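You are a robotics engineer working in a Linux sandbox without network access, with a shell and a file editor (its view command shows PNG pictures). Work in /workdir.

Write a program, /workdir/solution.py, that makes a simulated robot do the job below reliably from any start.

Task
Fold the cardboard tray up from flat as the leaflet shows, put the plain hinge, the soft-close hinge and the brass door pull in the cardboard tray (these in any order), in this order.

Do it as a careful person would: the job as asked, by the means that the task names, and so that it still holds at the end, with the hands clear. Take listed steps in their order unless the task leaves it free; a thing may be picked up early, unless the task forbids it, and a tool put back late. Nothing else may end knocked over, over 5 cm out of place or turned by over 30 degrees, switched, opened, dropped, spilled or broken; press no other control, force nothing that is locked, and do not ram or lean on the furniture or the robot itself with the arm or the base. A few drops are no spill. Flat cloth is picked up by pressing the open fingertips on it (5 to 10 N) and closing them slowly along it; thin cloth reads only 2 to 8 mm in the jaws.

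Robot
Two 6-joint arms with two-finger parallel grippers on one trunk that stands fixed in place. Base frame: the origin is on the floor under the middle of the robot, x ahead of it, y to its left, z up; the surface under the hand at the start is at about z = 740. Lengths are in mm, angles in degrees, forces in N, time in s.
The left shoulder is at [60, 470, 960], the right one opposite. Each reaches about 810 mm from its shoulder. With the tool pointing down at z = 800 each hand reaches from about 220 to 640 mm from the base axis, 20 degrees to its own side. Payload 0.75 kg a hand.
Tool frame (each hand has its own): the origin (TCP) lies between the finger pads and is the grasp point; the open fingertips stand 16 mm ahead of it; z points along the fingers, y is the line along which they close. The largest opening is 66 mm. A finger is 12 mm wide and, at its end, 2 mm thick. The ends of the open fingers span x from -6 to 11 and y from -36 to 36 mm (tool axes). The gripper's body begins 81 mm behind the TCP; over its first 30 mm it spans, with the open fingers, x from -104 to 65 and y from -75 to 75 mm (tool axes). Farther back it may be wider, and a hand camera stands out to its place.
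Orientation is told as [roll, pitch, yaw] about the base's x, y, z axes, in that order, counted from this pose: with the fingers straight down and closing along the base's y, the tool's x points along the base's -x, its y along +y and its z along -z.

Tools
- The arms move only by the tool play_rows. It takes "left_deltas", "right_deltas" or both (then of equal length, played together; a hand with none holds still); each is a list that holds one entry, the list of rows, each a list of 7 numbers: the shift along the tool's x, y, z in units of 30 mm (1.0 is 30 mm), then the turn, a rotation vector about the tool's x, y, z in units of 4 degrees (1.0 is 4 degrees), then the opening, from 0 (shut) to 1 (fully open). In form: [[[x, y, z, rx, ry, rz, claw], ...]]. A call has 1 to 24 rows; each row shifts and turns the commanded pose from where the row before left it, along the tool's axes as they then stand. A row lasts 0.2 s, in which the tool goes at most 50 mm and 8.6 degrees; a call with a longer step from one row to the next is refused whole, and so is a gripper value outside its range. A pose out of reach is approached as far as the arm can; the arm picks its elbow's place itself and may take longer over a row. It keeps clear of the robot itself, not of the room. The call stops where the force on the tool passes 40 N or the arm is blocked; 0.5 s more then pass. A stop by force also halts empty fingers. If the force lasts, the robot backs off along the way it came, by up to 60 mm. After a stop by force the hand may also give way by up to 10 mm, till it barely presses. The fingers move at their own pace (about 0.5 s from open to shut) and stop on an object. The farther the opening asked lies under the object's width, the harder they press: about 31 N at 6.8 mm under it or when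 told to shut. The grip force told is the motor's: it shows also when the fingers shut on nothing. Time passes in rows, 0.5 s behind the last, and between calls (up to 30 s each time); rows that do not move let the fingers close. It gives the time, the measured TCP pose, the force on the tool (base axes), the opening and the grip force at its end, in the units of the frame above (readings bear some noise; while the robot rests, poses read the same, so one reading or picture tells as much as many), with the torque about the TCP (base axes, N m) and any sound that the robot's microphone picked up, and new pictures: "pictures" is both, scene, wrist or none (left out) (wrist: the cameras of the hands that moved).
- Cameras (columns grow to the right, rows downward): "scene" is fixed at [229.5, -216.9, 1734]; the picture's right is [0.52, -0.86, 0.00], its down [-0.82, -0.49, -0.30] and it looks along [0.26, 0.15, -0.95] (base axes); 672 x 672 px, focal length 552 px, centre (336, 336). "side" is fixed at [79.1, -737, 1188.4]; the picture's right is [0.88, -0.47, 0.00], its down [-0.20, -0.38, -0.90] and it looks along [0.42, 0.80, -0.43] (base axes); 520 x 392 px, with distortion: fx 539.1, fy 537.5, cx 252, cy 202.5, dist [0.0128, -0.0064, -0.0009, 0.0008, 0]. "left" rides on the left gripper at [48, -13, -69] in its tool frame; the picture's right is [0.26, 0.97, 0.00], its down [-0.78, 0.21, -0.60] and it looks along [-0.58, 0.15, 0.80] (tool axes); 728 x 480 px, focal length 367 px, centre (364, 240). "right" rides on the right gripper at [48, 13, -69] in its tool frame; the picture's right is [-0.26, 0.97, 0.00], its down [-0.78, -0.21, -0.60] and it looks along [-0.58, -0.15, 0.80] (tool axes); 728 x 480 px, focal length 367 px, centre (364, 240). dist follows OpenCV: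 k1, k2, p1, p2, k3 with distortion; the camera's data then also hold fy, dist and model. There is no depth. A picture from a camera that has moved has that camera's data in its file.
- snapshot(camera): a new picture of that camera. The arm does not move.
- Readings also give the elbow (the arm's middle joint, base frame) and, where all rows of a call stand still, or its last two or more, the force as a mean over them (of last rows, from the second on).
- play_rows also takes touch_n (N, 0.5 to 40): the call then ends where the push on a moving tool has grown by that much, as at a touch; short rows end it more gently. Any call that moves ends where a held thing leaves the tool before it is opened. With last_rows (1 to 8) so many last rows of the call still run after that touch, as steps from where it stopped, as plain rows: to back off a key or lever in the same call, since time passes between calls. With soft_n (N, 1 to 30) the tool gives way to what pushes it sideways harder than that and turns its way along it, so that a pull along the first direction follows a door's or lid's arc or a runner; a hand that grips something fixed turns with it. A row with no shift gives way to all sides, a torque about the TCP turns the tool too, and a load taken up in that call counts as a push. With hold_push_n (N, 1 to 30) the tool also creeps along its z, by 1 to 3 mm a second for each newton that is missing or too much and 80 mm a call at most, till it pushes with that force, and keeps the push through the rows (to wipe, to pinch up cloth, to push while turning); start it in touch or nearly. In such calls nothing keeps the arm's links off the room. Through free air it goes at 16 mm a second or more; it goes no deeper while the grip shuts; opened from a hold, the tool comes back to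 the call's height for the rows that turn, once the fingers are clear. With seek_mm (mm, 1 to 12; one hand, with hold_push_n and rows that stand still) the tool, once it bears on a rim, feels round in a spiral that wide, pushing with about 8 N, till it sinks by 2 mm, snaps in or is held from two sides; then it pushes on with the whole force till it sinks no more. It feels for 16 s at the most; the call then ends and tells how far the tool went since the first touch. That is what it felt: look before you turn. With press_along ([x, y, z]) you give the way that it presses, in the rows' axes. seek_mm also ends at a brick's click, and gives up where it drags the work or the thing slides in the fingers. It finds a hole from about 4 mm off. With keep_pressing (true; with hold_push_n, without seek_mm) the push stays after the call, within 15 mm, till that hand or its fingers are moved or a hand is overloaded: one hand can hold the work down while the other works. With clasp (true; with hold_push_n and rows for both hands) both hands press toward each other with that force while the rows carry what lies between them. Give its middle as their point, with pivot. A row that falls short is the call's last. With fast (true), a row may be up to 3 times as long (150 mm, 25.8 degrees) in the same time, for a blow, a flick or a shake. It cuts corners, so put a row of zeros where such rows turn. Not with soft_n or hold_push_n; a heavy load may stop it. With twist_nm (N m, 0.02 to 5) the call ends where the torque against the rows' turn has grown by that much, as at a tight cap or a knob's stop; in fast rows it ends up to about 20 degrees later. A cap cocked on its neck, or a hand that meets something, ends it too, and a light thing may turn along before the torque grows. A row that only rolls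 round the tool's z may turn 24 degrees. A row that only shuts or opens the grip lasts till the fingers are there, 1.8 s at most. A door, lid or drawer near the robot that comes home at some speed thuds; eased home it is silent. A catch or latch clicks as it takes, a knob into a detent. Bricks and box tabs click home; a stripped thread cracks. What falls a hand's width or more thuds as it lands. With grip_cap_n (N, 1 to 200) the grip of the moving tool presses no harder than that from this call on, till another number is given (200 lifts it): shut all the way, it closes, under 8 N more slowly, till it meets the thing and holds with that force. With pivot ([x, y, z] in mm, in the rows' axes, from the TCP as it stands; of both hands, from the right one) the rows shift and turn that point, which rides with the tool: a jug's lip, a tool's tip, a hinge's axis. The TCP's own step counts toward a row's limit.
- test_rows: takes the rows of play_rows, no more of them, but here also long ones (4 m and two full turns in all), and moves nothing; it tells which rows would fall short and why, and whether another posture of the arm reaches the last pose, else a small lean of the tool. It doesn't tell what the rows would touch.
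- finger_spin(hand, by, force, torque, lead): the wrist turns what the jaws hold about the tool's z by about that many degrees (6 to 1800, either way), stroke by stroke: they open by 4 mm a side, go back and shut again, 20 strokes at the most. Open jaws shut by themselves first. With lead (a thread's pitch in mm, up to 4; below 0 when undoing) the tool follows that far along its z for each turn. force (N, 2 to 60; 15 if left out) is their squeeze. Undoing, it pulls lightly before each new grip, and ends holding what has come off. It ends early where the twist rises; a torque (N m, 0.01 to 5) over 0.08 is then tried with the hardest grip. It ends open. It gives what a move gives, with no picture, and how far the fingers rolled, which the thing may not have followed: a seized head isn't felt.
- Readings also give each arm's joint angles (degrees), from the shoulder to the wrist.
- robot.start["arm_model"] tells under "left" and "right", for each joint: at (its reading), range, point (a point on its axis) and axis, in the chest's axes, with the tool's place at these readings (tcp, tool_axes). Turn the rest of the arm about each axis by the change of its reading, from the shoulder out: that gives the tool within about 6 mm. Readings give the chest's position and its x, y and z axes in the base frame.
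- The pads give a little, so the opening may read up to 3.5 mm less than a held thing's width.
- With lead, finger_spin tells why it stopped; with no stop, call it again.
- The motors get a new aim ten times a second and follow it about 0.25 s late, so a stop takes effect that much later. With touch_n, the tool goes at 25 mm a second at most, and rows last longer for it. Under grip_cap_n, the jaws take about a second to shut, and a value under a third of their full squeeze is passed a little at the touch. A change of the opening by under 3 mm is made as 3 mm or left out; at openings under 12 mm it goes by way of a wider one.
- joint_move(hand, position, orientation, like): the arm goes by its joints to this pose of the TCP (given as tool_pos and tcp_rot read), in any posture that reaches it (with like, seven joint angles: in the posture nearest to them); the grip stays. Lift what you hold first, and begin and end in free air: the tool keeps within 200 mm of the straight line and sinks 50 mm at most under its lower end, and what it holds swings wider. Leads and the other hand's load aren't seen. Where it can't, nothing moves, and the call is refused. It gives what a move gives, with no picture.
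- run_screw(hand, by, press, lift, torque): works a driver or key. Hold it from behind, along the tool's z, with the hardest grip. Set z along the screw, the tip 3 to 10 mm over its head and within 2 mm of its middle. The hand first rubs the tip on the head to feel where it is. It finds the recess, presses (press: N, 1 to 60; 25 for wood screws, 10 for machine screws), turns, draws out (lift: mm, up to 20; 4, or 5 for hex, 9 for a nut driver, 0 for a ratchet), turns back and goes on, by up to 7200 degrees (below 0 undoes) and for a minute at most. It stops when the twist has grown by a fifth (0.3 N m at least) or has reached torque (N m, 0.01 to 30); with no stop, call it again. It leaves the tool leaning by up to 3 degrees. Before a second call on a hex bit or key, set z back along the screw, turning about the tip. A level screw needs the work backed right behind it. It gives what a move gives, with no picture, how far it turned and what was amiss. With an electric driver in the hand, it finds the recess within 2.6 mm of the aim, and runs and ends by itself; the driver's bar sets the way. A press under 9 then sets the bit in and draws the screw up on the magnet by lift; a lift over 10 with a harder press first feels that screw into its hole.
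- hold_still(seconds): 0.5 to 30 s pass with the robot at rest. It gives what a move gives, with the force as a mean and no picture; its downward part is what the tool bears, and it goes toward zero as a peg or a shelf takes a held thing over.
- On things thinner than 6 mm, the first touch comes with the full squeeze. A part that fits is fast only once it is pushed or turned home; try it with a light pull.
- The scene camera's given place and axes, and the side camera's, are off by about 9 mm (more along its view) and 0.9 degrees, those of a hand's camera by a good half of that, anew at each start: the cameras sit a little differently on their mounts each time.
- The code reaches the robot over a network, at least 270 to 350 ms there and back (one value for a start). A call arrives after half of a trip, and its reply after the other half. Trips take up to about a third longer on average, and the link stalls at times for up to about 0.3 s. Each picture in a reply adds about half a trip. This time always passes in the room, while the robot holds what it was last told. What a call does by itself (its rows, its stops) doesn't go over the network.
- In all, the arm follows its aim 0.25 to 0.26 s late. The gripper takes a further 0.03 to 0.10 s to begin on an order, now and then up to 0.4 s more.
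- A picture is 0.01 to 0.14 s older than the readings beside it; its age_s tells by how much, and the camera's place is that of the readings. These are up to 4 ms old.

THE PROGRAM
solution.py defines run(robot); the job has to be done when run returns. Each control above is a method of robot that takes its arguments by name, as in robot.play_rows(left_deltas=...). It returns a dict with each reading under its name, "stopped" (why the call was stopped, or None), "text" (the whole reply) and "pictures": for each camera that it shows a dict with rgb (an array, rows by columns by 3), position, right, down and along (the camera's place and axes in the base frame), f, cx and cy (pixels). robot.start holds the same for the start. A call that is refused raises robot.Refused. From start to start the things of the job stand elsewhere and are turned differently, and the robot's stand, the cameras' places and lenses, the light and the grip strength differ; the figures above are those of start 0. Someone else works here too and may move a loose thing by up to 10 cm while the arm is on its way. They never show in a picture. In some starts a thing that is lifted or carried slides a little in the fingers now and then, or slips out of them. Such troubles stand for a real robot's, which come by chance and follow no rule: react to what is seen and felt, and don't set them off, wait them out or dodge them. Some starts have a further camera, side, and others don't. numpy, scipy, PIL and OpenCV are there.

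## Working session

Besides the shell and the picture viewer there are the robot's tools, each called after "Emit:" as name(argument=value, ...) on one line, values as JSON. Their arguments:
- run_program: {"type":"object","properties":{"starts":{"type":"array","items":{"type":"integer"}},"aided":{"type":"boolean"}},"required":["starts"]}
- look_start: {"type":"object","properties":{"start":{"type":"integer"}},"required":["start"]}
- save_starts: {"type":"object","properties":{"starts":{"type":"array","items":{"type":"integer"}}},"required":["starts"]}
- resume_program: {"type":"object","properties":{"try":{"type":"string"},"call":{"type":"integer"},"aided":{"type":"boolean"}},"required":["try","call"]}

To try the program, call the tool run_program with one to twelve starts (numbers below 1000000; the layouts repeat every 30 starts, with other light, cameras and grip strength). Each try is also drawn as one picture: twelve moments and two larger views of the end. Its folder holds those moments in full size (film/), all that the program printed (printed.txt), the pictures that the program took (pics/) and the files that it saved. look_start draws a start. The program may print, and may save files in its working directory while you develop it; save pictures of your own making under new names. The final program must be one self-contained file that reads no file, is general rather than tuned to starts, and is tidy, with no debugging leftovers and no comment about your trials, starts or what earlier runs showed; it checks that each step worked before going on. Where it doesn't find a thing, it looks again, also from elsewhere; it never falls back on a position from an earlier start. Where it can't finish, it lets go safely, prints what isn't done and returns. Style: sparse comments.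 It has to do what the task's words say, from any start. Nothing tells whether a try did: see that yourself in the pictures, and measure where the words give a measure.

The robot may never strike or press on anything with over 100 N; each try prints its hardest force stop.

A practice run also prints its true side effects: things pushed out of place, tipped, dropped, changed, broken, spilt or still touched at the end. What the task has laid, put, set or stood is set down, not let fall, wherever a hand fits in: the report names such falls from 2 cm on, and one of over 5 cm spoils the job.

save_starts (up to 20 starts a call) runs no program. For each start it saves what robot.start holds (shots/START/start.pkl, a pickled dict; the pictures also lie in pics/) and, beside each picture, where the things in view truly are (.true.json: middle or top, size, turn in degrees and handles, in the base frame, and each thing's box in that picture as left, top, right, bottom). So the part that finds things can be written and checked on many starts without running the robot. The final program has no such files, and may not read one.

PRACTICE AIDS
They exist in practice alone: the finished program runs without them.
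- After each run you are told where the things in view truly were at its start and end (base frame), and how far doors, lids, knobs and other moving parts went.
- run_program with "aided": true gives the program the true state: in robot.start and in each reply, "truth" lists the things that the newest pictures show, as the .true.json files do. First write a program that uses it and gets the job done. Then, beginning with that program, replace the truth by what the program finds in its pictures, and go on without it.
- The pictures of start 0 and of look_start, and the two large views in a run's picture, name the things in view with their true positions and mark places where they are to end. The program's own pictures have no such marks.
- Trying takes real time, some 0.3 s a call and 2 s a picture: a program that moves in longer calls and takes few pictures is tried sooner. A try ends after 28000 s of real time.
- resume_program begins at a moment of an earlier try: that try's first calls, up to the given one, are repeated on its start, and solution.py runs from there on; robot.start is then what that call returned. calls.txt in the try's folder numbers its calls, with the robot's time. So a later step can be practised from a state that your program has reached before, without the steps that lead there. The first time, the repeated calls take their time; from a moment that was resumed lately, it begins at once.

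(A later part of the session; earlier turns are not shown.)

```bash
cd /workdir; ls; ls dev src; cat src/a_base.py
```

```text
dev
pics
runs
shots
solution.py
src
start0
dev:
__pycache__
a.png
b.png
build.py
cal1.py
cal2.py
f1.py
f2.py
f3.py
f4.py
f5.py
f6.py
fake.py
fake2.py
fing.py
fold1.py
fold2.py
fold3.py
fric.py
fric2.py
fric3.py
fric4.py
fric5.py
fric6.py
geom.py
kin.py
lib0.py
lib1.py
m0.png
m1.png
m2.png
mont.py
shim.py
sol.py
stiff.py
t1.py
t2.py
t3.py
t4.py
truth.py
v1.py
v2.py
v3.py
view.py
x1.py

src:
a_base.py
b_vision.py
c_calib.py
d_station.py
"""Folds the cardboard tray, then puts the two hinges and the door pull in it.

Units are mm, degrees and N. The tray's frame has x across it and y along it. A `side` is -1 for
the long wall nearer the robot and 1 for the other; an `end` is 1 on the left and -1 on the right.
"""
import itertools
import re

import cv2
import numpy as np
from scipy.optimize import least_squares
from scipy.spatial.transform import Rotation

TABLE = 740.0
AHEAD, LEFT, UP = np.eye(3)
ZERO = np.zeros(3)


class Setback(Exception):
    """A step did not go as planned and has to be taken up afresh."""


class GiveUp(Exception):
    """The job cannot be finished."""


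def sin(a):
    return np.sin(np.radians(a))


def cos(a):
    return np.cos(np.radians(a))


def tan(a):
    return np.tan(np.radians(a))


def heading(v):
    return np.degrees(np.arctan2(v[1], v[0]))


def wrap(a, period=360):
    return (a + period / 2) % period - period / 2


def norm(v):
    return np.linalg.norm(v, axis=-1)


def unit(v):
    return np.asarray(v) / np.maximum(norm(v), 1e-9)[..., None]


def turn(rotvec):
    return cv2.Rodrigues(np.radians(np.array(rotvec, float)))[0]


def turn_of(matrix):
    return Rotation.from_matrix(matrix).as_rotvec(degrees=True)


def on_table(p, height=0.0):
    return np.array([p[0], p[1], TABLE + height])


# ---------------------------------------------------------------- arms

JOINT_LOW = np.array([-175, -104, 2, -175, -105, -175.0])
JOINT_HIGH = np.array([175, 70, 178, 175, 126, 175.0])
STIFFNESS = np.array([43, 265, 227, 12, 60, 10.4])  # N m / rad
FRICTION_LAG = np.array([0.13, 0.66, 0.45, 0.17, 0.24, 0.2])
OPEN = 66


def tool_axes(pointing, closing, camera_side):
    z = unit(pointing)
    y = unit(closing - z * (z @ closing))
    if np.cross(y, z) @ camera_side < 0:
        y = -y
    return np.column_stack([np.cross(y, z), y, z])


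def fingertip(finger=0, gap=OPEN):
    """The tip of finger -1 or 1 in the tool frame; 0 is the point between them."""
    return np.array([3.8, finger * gap / 2, 16.4])


TIP = fingertip()


def joint_margin(q):
    return -np.inf if q is None else min((q - JOINT_LOW).min(), (JOINT_HIGH - q).min())


class Arm:
    """Plans a hand's way in joint space, allowing for the joints' offsets, friction and give."""

    def __init__(self, end, reply):
        self.end = end
        self.name = "left" if end > 0 else "right"
        self.shoulder = np.array([60.0, 470.0 * end, 960.0])
        self.offsets = np.zeros(6)
        self.mount, self.neutral = np.zeros(6), 0.0
        self.bias = np.array([0, -0.2, 0, 0, 0, 0.0])
        self.update(reply)
        self.gap = min(self.width, OPEN)
        self.forget_plan()

    def update(self, reply):
        rpy = Rotation.from_euler("xyz", reply[self.name + "_tcp_rot"], degrees=True)
        self.reading = np.array(reply[self.name + "_tool_pos"], float), rpy.as_matrix() * [-1, 1, -1]
        self.q = self.ik(*self.reading, np.delete(reply[self.name + "_joint angles"], 2))
        self.width = reply[self.name + "_finger_gap"]
        self.grip = reply[self.name + "_finger_force"]

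    def forget_plan(self):
        self.command, self.goal, self.way = self.reading, self.q.copy(), []
        self.sense, self.force = np.zeros(6), ZERO

    def chain(self, q):
        """The tool's pose, and each joint's axis with a point on it."""
        p, frame, joints = self.shoulder, np.eye(3), []
        roll = -self.end * UP
        links = ZERO, (60, 0, 300), (0, 0, 300), ZERO, ZERO, (0, 0, 200)
        for angle, axis, link in zip(q, (roll, LEFT, LEFT, roll, LEFT, roll), links):
            joints.append((p, frame @ axis))
            frame = frame @ turn(axis * angle)
            p = p + frame @ link
        return p, frame, joints

    def fk(self, q):
        return self.chain(q)[:2]

    def ik(self, p, axes, near=None):
        wrist = p - 200 * axes[:, 2] - self.shoulder
        upper, crank, radius = np.hypot(60, 300), heading((300, 60)), norm(wrist[:2])
        c = (wrist @ wrist - upper ** 2 - 300 ** 2) / (600 * upper)
        if abs(c) > 1:
            return None
        bend = np.degrees(np.arccos(c))
        pitch = heading((wrist[2], radius)) - heading((upper + 300 * c, 300 * sin(bend)))
        m = (turn(UP * heading(wrist)) @ turn(LEFT * (pitch + bend))).T @ axes
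        q = np.array([-self.end * heading(wrist), pitch - crank, bend + crank, -self.end * heading(m[:, 2]),
                      heading((m[2, 2], norm(m[:2, 2]))), -self.end * heading((-m[2, 0], m[2, 1]))])
        if near is None:
            return q
        postures = [near + wrap(p - near) for p in (q, q + [0, 0, 0, 180, -2 * q[4], 180])]
        return min(postures, key=lambda p: np.abs(p - near).sum())

    def point(self, at=TIP):
        p, axes = self.fk(self.q + self.offsets)
        return p + axes @ at

    def planned(self, at=TIP):
        p, axes = self.fk(self.goal + self.offsets)
        return p + axes @ at, axes

    def reaches(self, p, axes, at=TIP, margin=4):
        return joint_margin(self.ik(p - axes @ at, axes)) > margin

    def solve(self, p, axes, at, near=None):
        q = self.ik(p - axes @ at, axes, None if near is None else near + self.offsets)
        if joint_margin(q) < -1:
            raise Setback(f"the {self.name} hand cannot reach {p.round()}")
        return q - self.offsets

    def add(self, q, gap=None, force=ZERO, at=TIP, resting=False):
        """Appends a waypoint at which `at` pushes with `force`."""
        p, axes, joints = self.chain(q)
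        torque = np.array([np.cross(axis, p + axes @ at - origin) @ force for origin, axis in joints]) / 1000
        self.sense = np.zeros(6) if resting else np.clip(self.sense + (q - self.goal) / 0.15, -1, 1)
        self.goal, self.force = q, force
        self.gap = self.gap if gap is None else gap
        aim = q + FRICTION_LAG * self.sense + self.bias + np.degrees(torque / STIFFNESS)
        self.way.append((*self.fk(np.clip(aim, JOINT_LOW + 0.2, JOINT_HIGH - 0.2)), self.gap / OPEN))

    def to(self, p, axes=None, at=TIP, gap=None, force=ZERO, step=30, rows=1, resting=False):
        """Takes `at` along a straight line to p."""
        p0, axes0 = self.planned(at)
        w = ZERO if axes is None else turn_of(axes0.T @ axes)
        force0 = self.force
        n = np.ceil(max(rows, norm(p - p0) / step, norm(w) / 6, norm(force - force0) / 3))
        for k in np.arange(1, n + 1) / n:
            q = self.solve(p0 + (p - p0) * k, axes0 @ turn(w * k), at, self.goal)
            self.add(q, gap, force0 + (force - force0) * k, at, resting)

    def by(self, shift, **options):
        self.to(self.planned()[0] + shift, **options)

    def swing(self, p, axes, at=TIP, gap=None):
        """Takes `at` to p by turning all joints evenly."""
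        q0, q1 = self.goal, self.solve(p, axes, at)
        n = int(max(np.abs(q1 - q0) / [3, 3, 3, 5, 5, 7])) + 1
        for k in range(1, n + 1):
            self.add(q0 + (q1 - q0) * k / n, gap)

    def rows(self, waypoints):
        rows = []
        for p, axes, claw in waypoints:
            p0, axes0 = self.command
            shift, w = axes0.T @ (p - p0), turn_of(axes0.T @ axes)
            n = int(max(norm(shift) / 48, norm(w) / 8.3)) + 1
            for k in range(n):
                rows.append(np.r_[turn(w * k / n).T @ shift / n / 30, w / n / 4, claw].tolist())
            self.command = p, axes
        return rows


class Rig:
    """Plays the arms' plans on the robot."""

    def __init__(self, robot):
        self.robot = robot
        self.arms = {end: Arm(end, robot.start) for end in (1, -1)}
        self.clicks = 0

    def note(self, reply):
        for arm in self.arms.values():
            arm.update(reply)
        self.clicks += sum(line.count("click") for line in reply["text"].split("\n") if "heard" in line)

    def play(self, waypoints, options):
        rows = {arm.name + "_deltas": arm.rows(way) for arm, way in waypoints.items()}
        count = max(map(len, rows.values()))
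        for r in rows.values():
            r += [[0, 0, 0, 0, 0, 0, r[-1][6]]] * (count - len(r))
        for i in range(0, count, 24):
            reply = self.robot.play_rows(**{k: [r[i:i + 24]] for k, r in rows.items()}, **options)
            self.note(reply)
            if reply["stopped"]:
                return reply["stopped"]
        return None

    def move(self, learn=True, carrying=False, **options):
        """Plays what is planned. Card that springs out of the fingers is no reason to stop."""
        todo = {arm: arm.way for arm in self.arms.values() if arm.way}
        moved = list(todo)
        while todo:
            stopped = self.play({arm: way[:24] for arm, way in todo.items()}, options)
            done = 24
            if stopped and (carrying or "left the tool" not in stopped):
                for arm in self.arms.values():
                    arm.forget_plan()
                raise Setback(stopped.split(";")[0])
            if stopped:
                row = re.search(r"row (\d+)", stopped)
                done = int(row[1]) - 1 if row else 0
                for arm in self.arms.values():
                    way = todo.get(arm, [(*arm.command, arm.gap / OPEN)])
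                    todo[arm] = way + way[-1:] * (done + 1 - len(way))
                    arm.command = arm.reading
            todo = {arm: way[done:] for arm, way in todo.items() if way[done:]}
        for arm in moved:
            arm.way = []
            if learn and not arm.force.any():
                arm.bias += 0.7 * np.clip(arm.goal - arm.q, -1, 1) * np.abs(arm.sense)

    def wait(self, seconds):
        self.note(self.robot.hold_still(seconds=seconds))

    def picture(self, camera):
        reply = self.robot.snapshot(camera=camera)
        self.note(reply)
        return reply["pictures"][camera]
```

```bash
cd /workdir; cat src/b_vision.py
```

```text
# ---------------------------------------------------------------- the tray's shape

CARD = 1.7
HALF_X, HALF_Y, WALL = 70.9, 105.8, 52.6
EAR_ROOT, EAR_END = 103.4, 170.3
TOP_ROOT, INNER_ROOT, FLAP_END = 157.8, 162.6, 213.6


def blank_panels():
    """Each panel by name: its parent, its crease (outward direction and distance) and its outline."""
    def mirrored(*half):
        return np.array([*half, *[(-x, y) for x, y in half[::-1]]])

    panels = {"floor": (None, None, None, mirrored((HALF_X, -HALF_Y), (HALF_X, HALF_Y)))}
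    for side in (-1, 1):
        wall = np.array([(HALF_X, -EAR_ROOT), (123.5, -EAR_ROOT), (123.5, EAR_ROOT), (HALF_X, EAR_ROOT)])
        panels["wall", side] = "floor", side * AHEAD, HALF_X, wall * [side, 1]
    for end in (-1, 1):
        ear = np.array([(73, EAR_ROOT), (121.5, EAR_ROOT), (119, 147.5), (106, EAR_END), (77.5, EAR_END), (73, 166.5)])
        for side in (-1, 1):
            panels["ear", side, end] = ("wall", side), end * LEFT, EAR_ROOT, ear * [side, end]
        inner = mirrored((69.5, INNER_ROOT), (66.5, FLAP_END), (53, FLAP_END), (51, 215.3), (24, 215.3), (22, FLAP_END))
        panels["outer", end] = "floor", end * LEFT, HALF_Y, mirrored((72, HALF_Y), (72, TOP_ROOT)) * [1, end]
        panels["top", end] = ("outer", end), end * LEFT, TOP_ROOT, mirrored((70, TOP_ROOT), (70, INNER_ROOT)) * [1, end]
        panels["inner", end] = ("top", end), end * LEFT, INNER_ROOT, inner * [1, end]
    return panels


def rim_samples(outline):
    """Points along an outline, each followed by a point ahead of it and one outside of it."""
    inside_left = np.sign(cv2.contourArea(outline.astype("f4"), oriented=True))
    samples = []
    for a, b in zip(outline, np.roll(outline, -1, 0)):
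        length, d = norm(b - a), unit(b - a)
        if length > 9:
            for t in np.linspace(2, length - 2, int(length / 4)):
                samples += [a + d * t, a + d * (t + 0.5), a + d * t + 0.5 * inside_left * d[::-1] * [1, -1]]
    return np.array(samples)


PANELS = blank_panels()
OUTLINES = {name: panel[3] for name, panel in PANELS.items()}
RIMS = {name: rim_samples(outline) for name, outline in OUTLINES.items()}


class Tray:
    """The tray's pose and the angles of its creases."""

    def __init__(self, origin, axes, angles=None):
        self.origin, self.axes = origin, axes
        self.x, self.y = axes[:, 0], axes[:, 1]
        self.yaw = heading(self.x)
        self.angles = dict(angles or dict.fromkeys(list(PANELS)[1:], 0.0))

    def at(self, x, y, z=0.0):
        return self.origin + self.axes @ [x, y, z]

    def local(self, p):
        return (p - self.origin) @ self.axes

    def moved(self, motion, pivot):
        r = turn(motion[3:6])
        return Tray(pivot + r @ (self.origin - pivot) + motion[:3], r @ self.axes, self.angles)

    def bent(self, angles):
        return Tray(self.origin, self.axes, {**self.angles, **angles})

    def place(self, shapes, eye):
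        """Puts points given on the flat blank on the faces that are turned to the eye."""
        frames, placed = {"floor": (self.at(0, 0, CARD / 2), self.axes)}, []
        for name, (parent, outward, distance, _) in PANELS.items():
            if parent:
                origin, axes = frames[parent]
                bent = axes @ turn(np.cross(outward, UP) * self.angles[name])
                frames[name] = origin + (axes - bent) @ outward * distance, bent
            origin, axes = frames[name]
            face = axes[:, 2] * np.sign((eye - origin) @ axes[:, 2]) * CARD / 2
            placed.append(origin + face + shapes[name] @ axes[:, :2].T)
        return placed


# ---------------------------------------------------------------- pictures

def hand_camera(arm, mount):
    """The hand camera's place and axes in the tool frame."""
    axes = np.array([[0.2559 * arm.end, 0.9667, 0], [-0.7756, 0.2053 * arm.end, -0.5968],
                     [-0.577, 0.1527 * arm.end, 0.8023]]).T
    return np.array([47.8, -12.7 * arm.end, -69.8]) + mount[:3], turn(mount[3:]) @ axes


def ramp(image, low, high):
    return np.clip((image - low) / (high - low), 0, 1).astype("f4")


def sample(image, points, outside=0):
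    points = points.astype("f4")
    return cv2.remap(image, points[..., 0], points[..., 1], cv2.INTER_LINEAR, borderValue=outside)


def neutral_warmth(picture):
    """The log of red over blue on the grey table."""
    rgb = cv2.GaussianBlur(picture["rgb"].astype("f4"), (0, 0), 1.2)
    warmth, light = np.log((rgb[..., 0] + 12) / (rgb[..., 2] + 12)), rgb.mean(2)
    counts, bins = np.histogram(warmth[(light > 50) & (light < 150)], 30, (-0.3, 0.2))
    return bins[np.convolve(counts, [1, 2, 3, 2, 1], "same").argmax()] + 0.01


class View:
    """A picture with the camera's pose, and how much each pixel looks like card."""

    def __init__(self, picture, neutral, eye=ZERO, axes=np.eye(3)):
        self.eye, self.axes, self.neutral = eye, axes, neutral
        self.focal = np.array([picture["f"], picture.get("fy", picture["f"])])
        self.centre = np.array([picture["cx"], picture["cy"]])
        self.rgb = cv2.GaussianBlur(picture["rgb"].astype("f4"), (0, 0), 0.7)
        red, blue = self.rgb[..., 0] + 12, (self.rgb[..., 2] + 12) * np.exp(neutral)
        self.tint = (red - blue).astype("f4")
        self.card = cv2.GaussianBlur(ramp(np.log(red / blue), 0.14, 0.26) * ramp(self.tint, 10, 20), (0, 0), 0.6)
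        self.hidden = np.zeros_like(self.tint)

    def pixels(self, camera_points):
        return self.centre + self.focal * camera_points[..., :2] / np.maximum(camera_points[..., 2:], 1)

    def project(self, points):
        return self.pixels((points - self.eye) @ self.axes)

    def ground(self, pixels, height=0.0):
        rays = np.concatenate([(pixels - self.centre) / self.focal, np.ones_like(pixels[..., :1])], -1) @ self.axes.T
        return self.eye + rays * (TABLE + height - self.eye[2]) / np.minimum(rays[..., 2:], -1e-3)

    def draw(self, polygons):
        mask = np.zeros(self.card.shape, "u1")
        for polygon in polygons:
            points, kept = (polygon - self.eye) @ self.axes, []
            for a, b in zip(points, np.roll(points, -1, 0)):
                if a[2] > 20:
                    kept.append(a)
                if (a[2] > 20) != (b[2] > 20):
                    kept.append(a + (b - a) * (20 - a[2]) / (b[2] - a[2]))
            if kept:
                cv2.fillPoly(mask, [np.round(self.pixels(np.array(kept)) * 8).astype("i4")], 1, shift=3)
        return mask.astype("f4")

    def silhouette(self, tray):
        return self.draw(tray.place(OUTLINES, self.eye))

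    def hide_fingers(self, p, axes):
        for finger in (-1, 1):
            corners = [(x, finger * y, z) for z, xs, ys in ((18, (-3, 11), (31.5, 37)), (-30, (-22, 22), (31.5, 60)))
                       for x in xs for y in ys]
            hull = cv2.convexHull(self.project(p + np.array(corners) @ axes.T).astype("i4"))
            cv2.fillConvexPoly(self.hidden, hull, 1)

    def find_edges(self, points, normals, reach):
        """How far along each normal the card ends, and whether it does so clearly."""
        steps = np.arange(-reach - 3, reach + 3.01, 0.5)
        line = points[:, None] + normals[:, None] * steps[:, None]
        tint, card, hidden = sample(self.tint, line), sample(self.card, line), sample(self.hidden, line, 1)
        drop = (tint[:, 4:-8] - tint[:, 8:-4]) / (np.abs(tint[:, :-12]) + 15)
        score = drop * card[:, :-12] * (1 - card[:, 12:]) * (hidden[:, :-12] + hidden[:, 12:] == 0)
        best = np.clip(score.argmax(1), 1, score.shape[1] - 2)
        before, peak, after = (score[np.arange(len(best)), best + k] for k in (-1, 0, 1))
        fraction = np.clip(0.5 * (before - after) / np.minimum(before - 2 * peak + after, -1e-6), -1, 1)
        return steps[best + 6] + 0.5 * fraction, (peak > 0.12) & (peak >= np.maximum(before, after))


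def rim_normals(pixels):
    points, ahead, outside = pixels[0::3], pixels[1::3], pixels[2::3]
    normals = unit(ahead - points)[:, ::-1] * [1, -1]
    return points, normals * np.sign(((outside - points) * normals).sum(1))[:, None]


def fit_tray(view, tray, pivot, spread, creases=(), reaches=(20, 12, 8, 5, 3, 3)):
    """Fits the tray's outline to the card's edges, by a motion about the pivot and some creases.

    Returns the tray, the share of its visible outline that was found, and the motion's covariance.
    """
    def varied(x):
        return tray.moved(x, pivot).bent({c: tray.angles[c] + d for c, d in zip(creases, x[6:])})

    def rim(x):
        return np.vstack(varied(x).place(RIMS, view.eye))

    prior = np.diag(np.r_[spread, [6.0] * len(creases)] ** -2.0)
    x, information, share = np.zeros(len(prior)), prior, 0.0
    for reach in reaches:
        placed = rim(x)
        points, normals = rim_normals(view.project(placed))
        covered = np.maximum(view.silhouette(varied(x)), view.hidden)
        probes = points[:, None] + normals[:, None] * np.array([2.0, 5.0])[:, None]
        visible = (sample(covered, probes, 1).max(1) < 0.3) & ((placed[::3] - view.eye) @ view.axes[:, 2] > 30)
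        shifts, clear = view.find_edges(points, normals, reach)
        used = visible & clear
        if used.sum() < 25:
            return tray, 0.0, np.linalg.inv(prior)[:6, :6]
        targets = (points + normals * shifts[:, None])[used]

        def misses(x):
            return ((view.project(rim(x)[::3][used]) - targets) * normals[used]).sum(1)

        miss = misses(x)
        slope = np.column_stack([(misses(x + d) - miss) / 0.01 for d in 0.01 * np.eye(len(x))])
        for _ in range(4):
            weights = 1 / (1 + (miss / (reach / 4)) ** 2) / max(reach / 3, 1.5) ** 2
            information = slope.T @ (slope * weights[:, None]) + prior
            change = -np.linalg.solve(information, slope.T @ (weights * miss) + prior @ x)
            x, miss = x + change, miss + slope @ change
        share = (np.abs(miss) < 1.5).sum() / visible.sum()
    return varied(x), share, np.linalg.inv(information)[:6, :6]


def best_match(view, trays):
    """The one of these trays whose silhouette suits the picture best."""
    votes = (2 * view.card - 1) * (1 - view.hidden)
    return max(trays, key=lambda tray: float((votes * view.silhouette(tray)).sum()))


def search_tray(view, tray, yaws, reach):
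    """Slides the tray's silhouette over a plan of the table; returns the best place and its score."""
    def plan(image, half, outside):
        xs = np.arange(-half, half + 1, 3.0)
        grid = on_table(tray.origin) + xs[:, None, None] * AHEAD + xs[None, :, None] * LEFT
        seen = (grid - view.eye) @ view.axes[:, 2] > 30
        return np.where(seen, sample(image, view.project(grid), outside), outside).astype("f4")

    votes, found = plan((2 * view.card - 1) * (1 - view.hidden), 252 + reach // 3 * 3, 0), []
    for yaw in yaws:
        turned = tray.moved(np.array([0, 0, 0, 0, 0, yaw]), tray.origin)
        shape = np.zeros((169, 169), "u1")
        for polygon in turned.place(OUTLINES, view.eye):
            shadow = view.eye + (polygon - view.eye) * (TABLE - view.eye[2]) / (polygon[:, 2:] - view.eye[2])
            cv2.fillPoly(shape, [np.round(((shadow - tray.origin)[:, 1::-1] / 3 + 84) * 8).astype("i4")], 1, shift=3)
        template = 2.0 * shape - cv2.dilate(shape, np.ones((9, 9), "u1"))
        scores = cv2.matchTemplate(votes, template.astype("f4"), cv2.TM_CCORR) / np.abs(template).sum()
        cell = np.array(np.unravel_index(scores.argmax(), scores.shape)) - reach // 3
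        found.append((scores.max(), turned.moved(np.r_[3.0 * cell, 0, 0, 0, 0], ZERO)))
    return max(found, key=lambda f: f[0])[::-1]
```

```bash
cd /workdir; cat src/c_calib.py src/d_station.py dev/shim.py dev/x1.py dev/build.py dev/fake2.py
```

```text
# ---------------------------------------------------------------- calibration

def hand_view(arm, picture, q):
    p, axes = arm.fk(q + arm.offsets)
    eye, camera = hand_camera(arm, arm.mount)
    view = View(picture, arm.neutral, p + axes @ eye, axes @ camera)
    view.hide_fingers(p, axes)
    view.pivot = p + axes @ TIP
    return view


def finger_rim():
    """Like rim_samples, for the open fingers' ends in the tool frame; the third point lies inside."""
    samples = []
    for finger in (-1, 1):
        edges = [((8.77, 34.95, 16.36), (0.2, 0.42, -1), range(2, 32, 2), (-1, -1, 0)),
                 ((8.77, 33, 16.36), (-1, 0, 0), range(2, 9), (0, 0, -1)),
                 ((-1.17, 33, 16.36), (-0.35, 0.09, -1), range(2, 32, 2), (1, 0, 0))]
        for start, along, steps, inward in edges:
            for k in steps:
                p = np.array(start) + k * np.array(along)
                samples += [v * [1, finger, 1] for v in (p, p + 0.1 * np.array(along), p + 0.3 * np.array(inward))]
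    return np.array(samples)


FINGER_RIM = finger_rim()


def finger_pixels(view, arm, mount):
    eye, axes = hand_camera(arm, mount)
    return view.pixels((FINGER_RIM - eye) @ axes)


def find_fingers(arm, pictures):
    """Finds the fingers' ends against the card; returns the misses of a camera mount, in pixels."""
    views = [View(picture, arm.neutral) for picture in pictures]
    view = views[0]
    view.tint = np.max([v.tint for v in views], 0)
    view.card = ramp(view.tint, 20, 40)
    points, normals = rim_normals(finger_pixels(view, arm, np.zeros(6)))
    eye, axes = hand_camera(arm, np.zeros(6))
    shifts = np.array(list(itertools.product(np.arange(-18, 18.1, 1.25), repeat=3)))
    pixels = view.pixels((FINGER_RIM[::3] - eye - shifts[:, None]) @ axes)
    contrast = sum(sample(view.card, pixels - k * normals) - sample(view.card, pixels + k * normals) for k in (3, 7))
    arm.mount = np.r_[shifts[contrast.sum(1).argmax()], ZERO]
    points, normals = rim_normals(finger_pixels(view, arm, arm.mount))
    offsets, clear = view.find_edges(points, normals, 6)
    if clear.mean() < 0.5:
        raise Setback(f"the {arm.name} fingers do not show against the card")
    targets = points + normals * offsets[:, None]
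    return lambda mount: ((finger_pixels(view, arm, mount)[::3] - targets) * normals).sum(1)[clear]


class Calibration:
    """Solves for the joints' offsets, the cameras' mounts and the blank's pose from pictures of the blank."""

    def __init__(self, arms, tray):
        self.arms, self.guess, self.tray = list(arms), tray, tray
        self.x = np.zeros(27)
        self.fingers, self.sightings = {}, []

    def unpack(self, x):
        tray = self.guess.moved(np.array([x[24], x[25], 0, 0, 0, x[26]]), self.guess.origin)
        return tray, {arm: x[12 * i:12 * i + 12].reshape(2, 6) for i, arm in enumerate(self.arms)}

    def misses(self, x):
        tray, hands = self.unpack(x)
        misses = [x / (2 * ([1.2, 0.6, 0.6, 2.5, 2, 2] + [5] * 3 + [0.6] * 3) + [25, 25, 2])]
        misses += [fingers(hands[arm][1]) for arm, fingers in self.fingers.items()]
        for arm, q, view, seen, whiten in self.sightings:
            p, axes = arm.fk(q + hands[arm][0])
            eye, camera = hand_camera(arm, hands[arm][1])
            to_view = view.axes @ (axes @ camera).T
            expected = Tray(view.eye + to_view @ (tray.origin - p - axes @ eye), to_view @ tray.axes, tray.angles)
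            shift = seen.at(*expected.local(view.pivot)) - view.pivot
            misses.append(whiten @ np.r_[shift, turn_of(seen.axes @ expected.axes.T)])
        return np.concatenate(misses)

    def add_hand(self, arm, shots):
        """Takes in one hand's (picture, joint readings); returns how many of them showed the blank."""
        arm.neutral = np.median([neutral_warmth(picture) for picture, _ in shots])
        self.fingers[arm] = find_fingers(arm, [picture for picture, _ in shots])
        first = 12 * self.arms.index(arm)
        self.x[first + 6:first + 12] = arm.mount
        count = 0
        for picture, q in shots:
            view, start = hand_view(arm, picture, q), self.tray
            if count < 2:
                start = search_tray(view, start, range(-12, 13, 2), 120)[0]
            seen, share, covariance = fit_tray(view, start, view.pivot, [15, 15, 15, 3, 3, 3],
                                               reaches=(30, 20, 12, 8, 5, 3, 3))
            if share > 0.55:
                covariance += np.diag([0.7] * 3 + [0.2] * 3) ** 2
                self.sightings.append((arm, q, view, seen, np.linalg.inv(np.linalg.cholesky(covariance))))
                self.x = least_squares(self.misses, self.x, loss="soft_l1", f_scale=2, max_nfev=8).x
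                self.tray, hands = self.unpack(self.x)
                for hand, (offsets, mount) in hands.items():
                    hand.offsets, hand.mount = offsets, mount
                count += 1
        return count


# ---------------------------------------------------------------- the work station

# Fingertip's x, y and height from the middle of the blank's end; lean across and inward; spin.
CALIBRATION_POSES = [(0, 60, 230, 0, 10, 0), (0, 0, 75, 0, 10, 0), (-50, 20, 130, 10, 0, -45),
                     (-70, 0, 120, 0, 10, -90), (-30, 40, 110, -15, 25, -70), (-70, -40, 130, 25, 20, -90),
                     (30, 30, 130, 20, 5, 25), (10, 70, 120, -15, 25, 10)]


class Station(Rig):
    """Keeps the hands, the cameras and the tray in one frame."""

    def __init__(self, robot):
        super().__init__(robot)
        self.tray = Tray(np.array([440, 0, TABLE]), np.eye(3))
        self.scene_fix = np.zeros(6)

    def lift(self, arm, height):
        p = arm.planned()[0]
        if p[2] < TABLE + height - 1:
            arm.to(on_table(p, height))

    def stow(self, *arms):
        """Takes the hands out of the scene camera's way."""
        for arm in arms or self.arms.values():
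            self.lift(arm, 130)
            arm.swing(np.array([220, 520 * arm.end, 950]), tool_axes(-UP, LEFT, -AHEAD), gap=OPEN)
        self.move()

    def scene_view(self):
        picture = self.picture("scene")
        axes = np.column_stack([picture["right"], picture["down"], picture["along"]])
        return View(picture, neutral_warmth(picture), picture["position"] + self.scene_fix[:3],
                    turn(self.scene_fix[3:]) @ axes)

    def settle(self, tray, pivot):
        """Takes the tray as seen near the pivot, standing level."""
        axes = turn(UP * wrap(tray.yaw, 180))
        self.tray = Tray(pivot - axes @ (tray.local(pivot) * (1 if abs(wrap(tray.yaw)) < 90 else [-1, -1, 1])),
                         axes, tray.angles)

    def survey(self):
        """Finds the tray in the scene camera's picture, wherever it lies; returns that view."""
        self.stow()
        view = self.scene_view()
        flat = not any(self.tray.angles.values())
        tray = Tray(np.array([440, 0, TABLE]), np.eye(3) if flat else self.tray.axes, self.tray.angles)
        tray, score = search_tray(view, tray, range(-88, 90, 4) if flat else range(-48, 49, 4), 270)
        tray, share, _ = fit_tray(view, tray, tray.origin, [10, 10, 0.1, 0.01, 0.01, 4], reaches=(6, 4, 3, 3))
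        if score < 0.4 or share < 0.4:
            raise Setback("the scene camera does not show the tray")
        self.tray = tray
        return view

    def within_reach(self, arm, p, radius):
        away = (p - arm.shoulder) * [1, 1, 0]
        return p - unit(away) * max(0, norm(away) - radius)

    def calibration_shots(self, arm):
        shots, outward = [], self.tray.y * arm.end
        for x, y, height, across, inward, spin in CALIBRATION_POSES:
            p = self.within_reach(arm, self.tray.at(x, arm.end * (150 + y), height), 540)
            p[0] = np.clip(p[0], 300, 490)
            camera_side = turn(-UP * spin * arm.end) @ outward
            axes = tool_axes(-UP + self.tray.x * tan(across) - outward * tan(inward), np.cross(camera_side, UP),
                             camera_side)
            if arm.reaches(p, axes):
                arm.swing(p, axes, gap=OPEN)
                self.move()
                shots.append((self.picture(arm.name), arm.q))
        self.stow(arm)
        return shots

    def calibrate(self):
        """Works out from pictures of the flat blank where the fingertips and the cameras truly are."""
        self.survey()
        before = self.tray
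        shots = {arm: self.calibration_shots(arm) for arm in self.arms.values()}
        view = self.survey()
        if norm(self.tray.origin - before.origin) > 3 or abs(self.tray.yaw - before.yaw) > 1:
            raise Setback("the blank was moved")
        seen, calibration = self.tray, Calibration(shots, self.tray)
        for arm in shots:
            if calibration.add_hand(arm, shots[arm]) < 4:
                raise Setback(f"the {arm.name} camera shows too little of the blank")
        self.tray = calibration.tray
        seen = fit_tray(view, seen, seen.origin, [10, 10, 12, 0.6, 0.6, 2], reaches=(4, 3, 3))[0]
        correction = self.tray.axes @ seen.axes.T
        self.scene_fix = np.r_[self.tray.origin + correction @ (view.eye - seen.origin) - view.eye,
                               turn_of(correction)]
# ======== development shim
import pickle,glob,traceback,sys
np.set_printoptions(precision=1,suppress=True,linewidth=220)
class Spy:
    def __init__(s,robot):
        s.robot=robot; s.start=robot.start; s.n=0; s.T={}; s.log=[]; s.job=None; s.Refused=robot.Refused; s.see(robot.start); s.tag=''
    def see(s,r): s.T.update({t['name']:t for t in r.get('truth',[])})
    def __getattr__(s,name):
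        def call(**k):
            r=getattr(s.robot,name)(**k); s.n+=1; s.see(r)
            for l in r['text'].split('\n'):
                if any(w in l for w in ('reach','heard','short','clear')): print('  >',l[:160])
            if r['stopped']: print('  STOP',s.n,r['stopped'][:100])
            if name=='snapshot' and s.job:
                import cv2
                p=dict(r['pictures'][k['camera']]); p['png']=cv2.imencode('.png',p.pop('rgb'))[1]
                j=s.job
                s.log.append(dict(n=s.n,cam=k['camera'],tag=s.tag,pic=p,rep={a:b for a,b in r.items() if a not in('pictures','text')},T=dict(s.T),
                    cal={e:(a.offsets,a.mount,a.neutral) for e,a in j.arms.items()},fix=j.scene_fix,tray=(j.tray.origin,j.tray.axes,j.tray.angles)))
            return r
        return call
    def angles(s):
        out={}
        for n,t in s.T.items():
            w=n.split()[2:]
            if 'now' in t and n.startswith('cardboard'):
                g={'front':-1,'back':1,'left':1,'right':-1}
                k=('wall',g[w[0]]) if len(w)==2 else ('ear',g[w[1]],g[w[0]]) if w[2]=='ear' else ({'outer':'outer','wall':'top','inner':'inner'}[w[1]],g[w[0]])
                out[k]=t['now']
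        return out
    def tray(s):
        t=s.T['cardboard tray']; return Tray(np.array([*t['centre'][:2],TABLE]),turn(UP*(t['yaw']%180-90)),{**dict.fromkeys(list(PANELS)[1:],0.0),**s.angles()})
    def save(s): pickle.dump(s.log,open('log.pkl','wb'))
    def mark(s,name):
        j=s.job; d={k:v for k,v in j.__dict__.items() if k not in('robot',) and not callable(v)}
        pickle.dump((pack(d),s.n),open(name+'.pkl','wb')); print(f'== {name}: call {s.n}')
    def resume(s,run,name):
        d,s.n=pickle.load(open(glob.glob(f'/workdir/runs/{run}*')[0]+f'/{name}.pkl','rb')); s.job.__dict__.update(unpack(d))
def pack(v):
    if type(v).__name__ in ('Arm','Tray','Thing'): return ('@',type(v).__name__,pack(v.__dict__))
    if isinstance(v,dict): return {k:pack(x) for k,x in v.items()}
    if isinstance(v,list): return [pack(x) for x in v]
    return v
def unpack(v):
    if isinstance(v,tuple) and len(v)==3 and isinstance(v[0],str) and v[0]=='@':
        o=object.__new__(globals()[v[1]]); o.__dict__.update(unpack(v[2])); return o
    if isinstance(v,dict): return {k:unpack(x) for k,x in v.items()}
    if isinstance(v,list): return [unpack(x) for x in v]
    return v
def short(k): return k[0][0]+''.join('-+'[v>0] for v in k[1:])
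def run(robot):
    spy=Spy(robot)
    try: test(spy)
    except Exception: traceback.print_exc(file=sys.stdout)
    spy.save()
def test(spy):
    j=spy.job=Station(spy); j.calibrate(); t=spy.tray()
    print(j.tray.origin,j.tray.yaw,t.origin,t.yaw,j.scene_fix)
    for a in j.arms.values(): print(a.offsets,a.mount)
    spy.mark('cal')
    for name,e in (('plain hinge',-1),('soft-close hinge',-1),('brass door pull',1)):
        T=spy.T.get(name); print(name,T and (T['centre'],T['yaw']))
        if not T: continue
        a=j.arms[e]; c=on_table(T['centre']); out=unit((c-a.shoulder)*[1,1,0]); spy.tag=name
        for back,h,spin in ((60,130,0),(25,60,0),(25,60,70)):
            d=turn(UP*spin*e)@out; p=c-d*back+UP*h
            for lean in (0,15,30):
                R=tool_axes(-UP+out*tan(lean),np.cross(d,UP),-d)
                if a.reaches(p,R): a.swing(p,R); j.move(); j.picture(a.name); break
        j.stow(a)
    if abs(t.origin[0]-444)<2 and abs(t.origin[1]+6)<2:
        L,Rr=j.arms[1],j.arms[-1]; spy.tag='profile'
        L.swing(np.array([400,150,800.]),tool_axes(-UP-LEFT*1.3,AHEAD,UP)); j.move()
        for gap in (0,66):
          for side in (-AHEAD,-LEFT):
            Rr.swing(np.array([400,-40,790.]),tool_axes(-UP,np.cross(side,UP),side),gap=gap); j.move(); j.wait(.5); j.picture('left')
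"""build.py [final | test-file]: joins src/*.py into solution.py (and dev/sol.py for offline use)."""
import glob,sys
body=''.join(open(f).read() for f in sorted(glob.glob('/workdir/src/*.py')))
open('/workdir/dev/sol.py','w').write(body)
if len(sys.argv)>1:
    if sys.argv[1]!='final': body+='\n\n'+open('/workdir/dev/shim.py').read()+(open(sys.argv[1]).read() if sys.argv[1]!='shim' else '')
    open('/workdir/solution.py','w').write(body)
"""Offline dry run of the moves of dev/sol.py with a perfect robot."""
from fake import Fake,CL,dist
import sol,sys,numpy as np
np.set_printoptions(precision=1,suppress=True,linewidth=200)
def make(cls,tray=(402,0,-8),k=18,ff=False):
    r=Fake(k,tray); j=cls(r); j.tray=sol.Tray(np.array([tray[0],tray[1],740.]),sol.turn(sol.UP*tray[2]))
    if not ff: sol.STIFFNESS[:]=10**8
    return r,j
```

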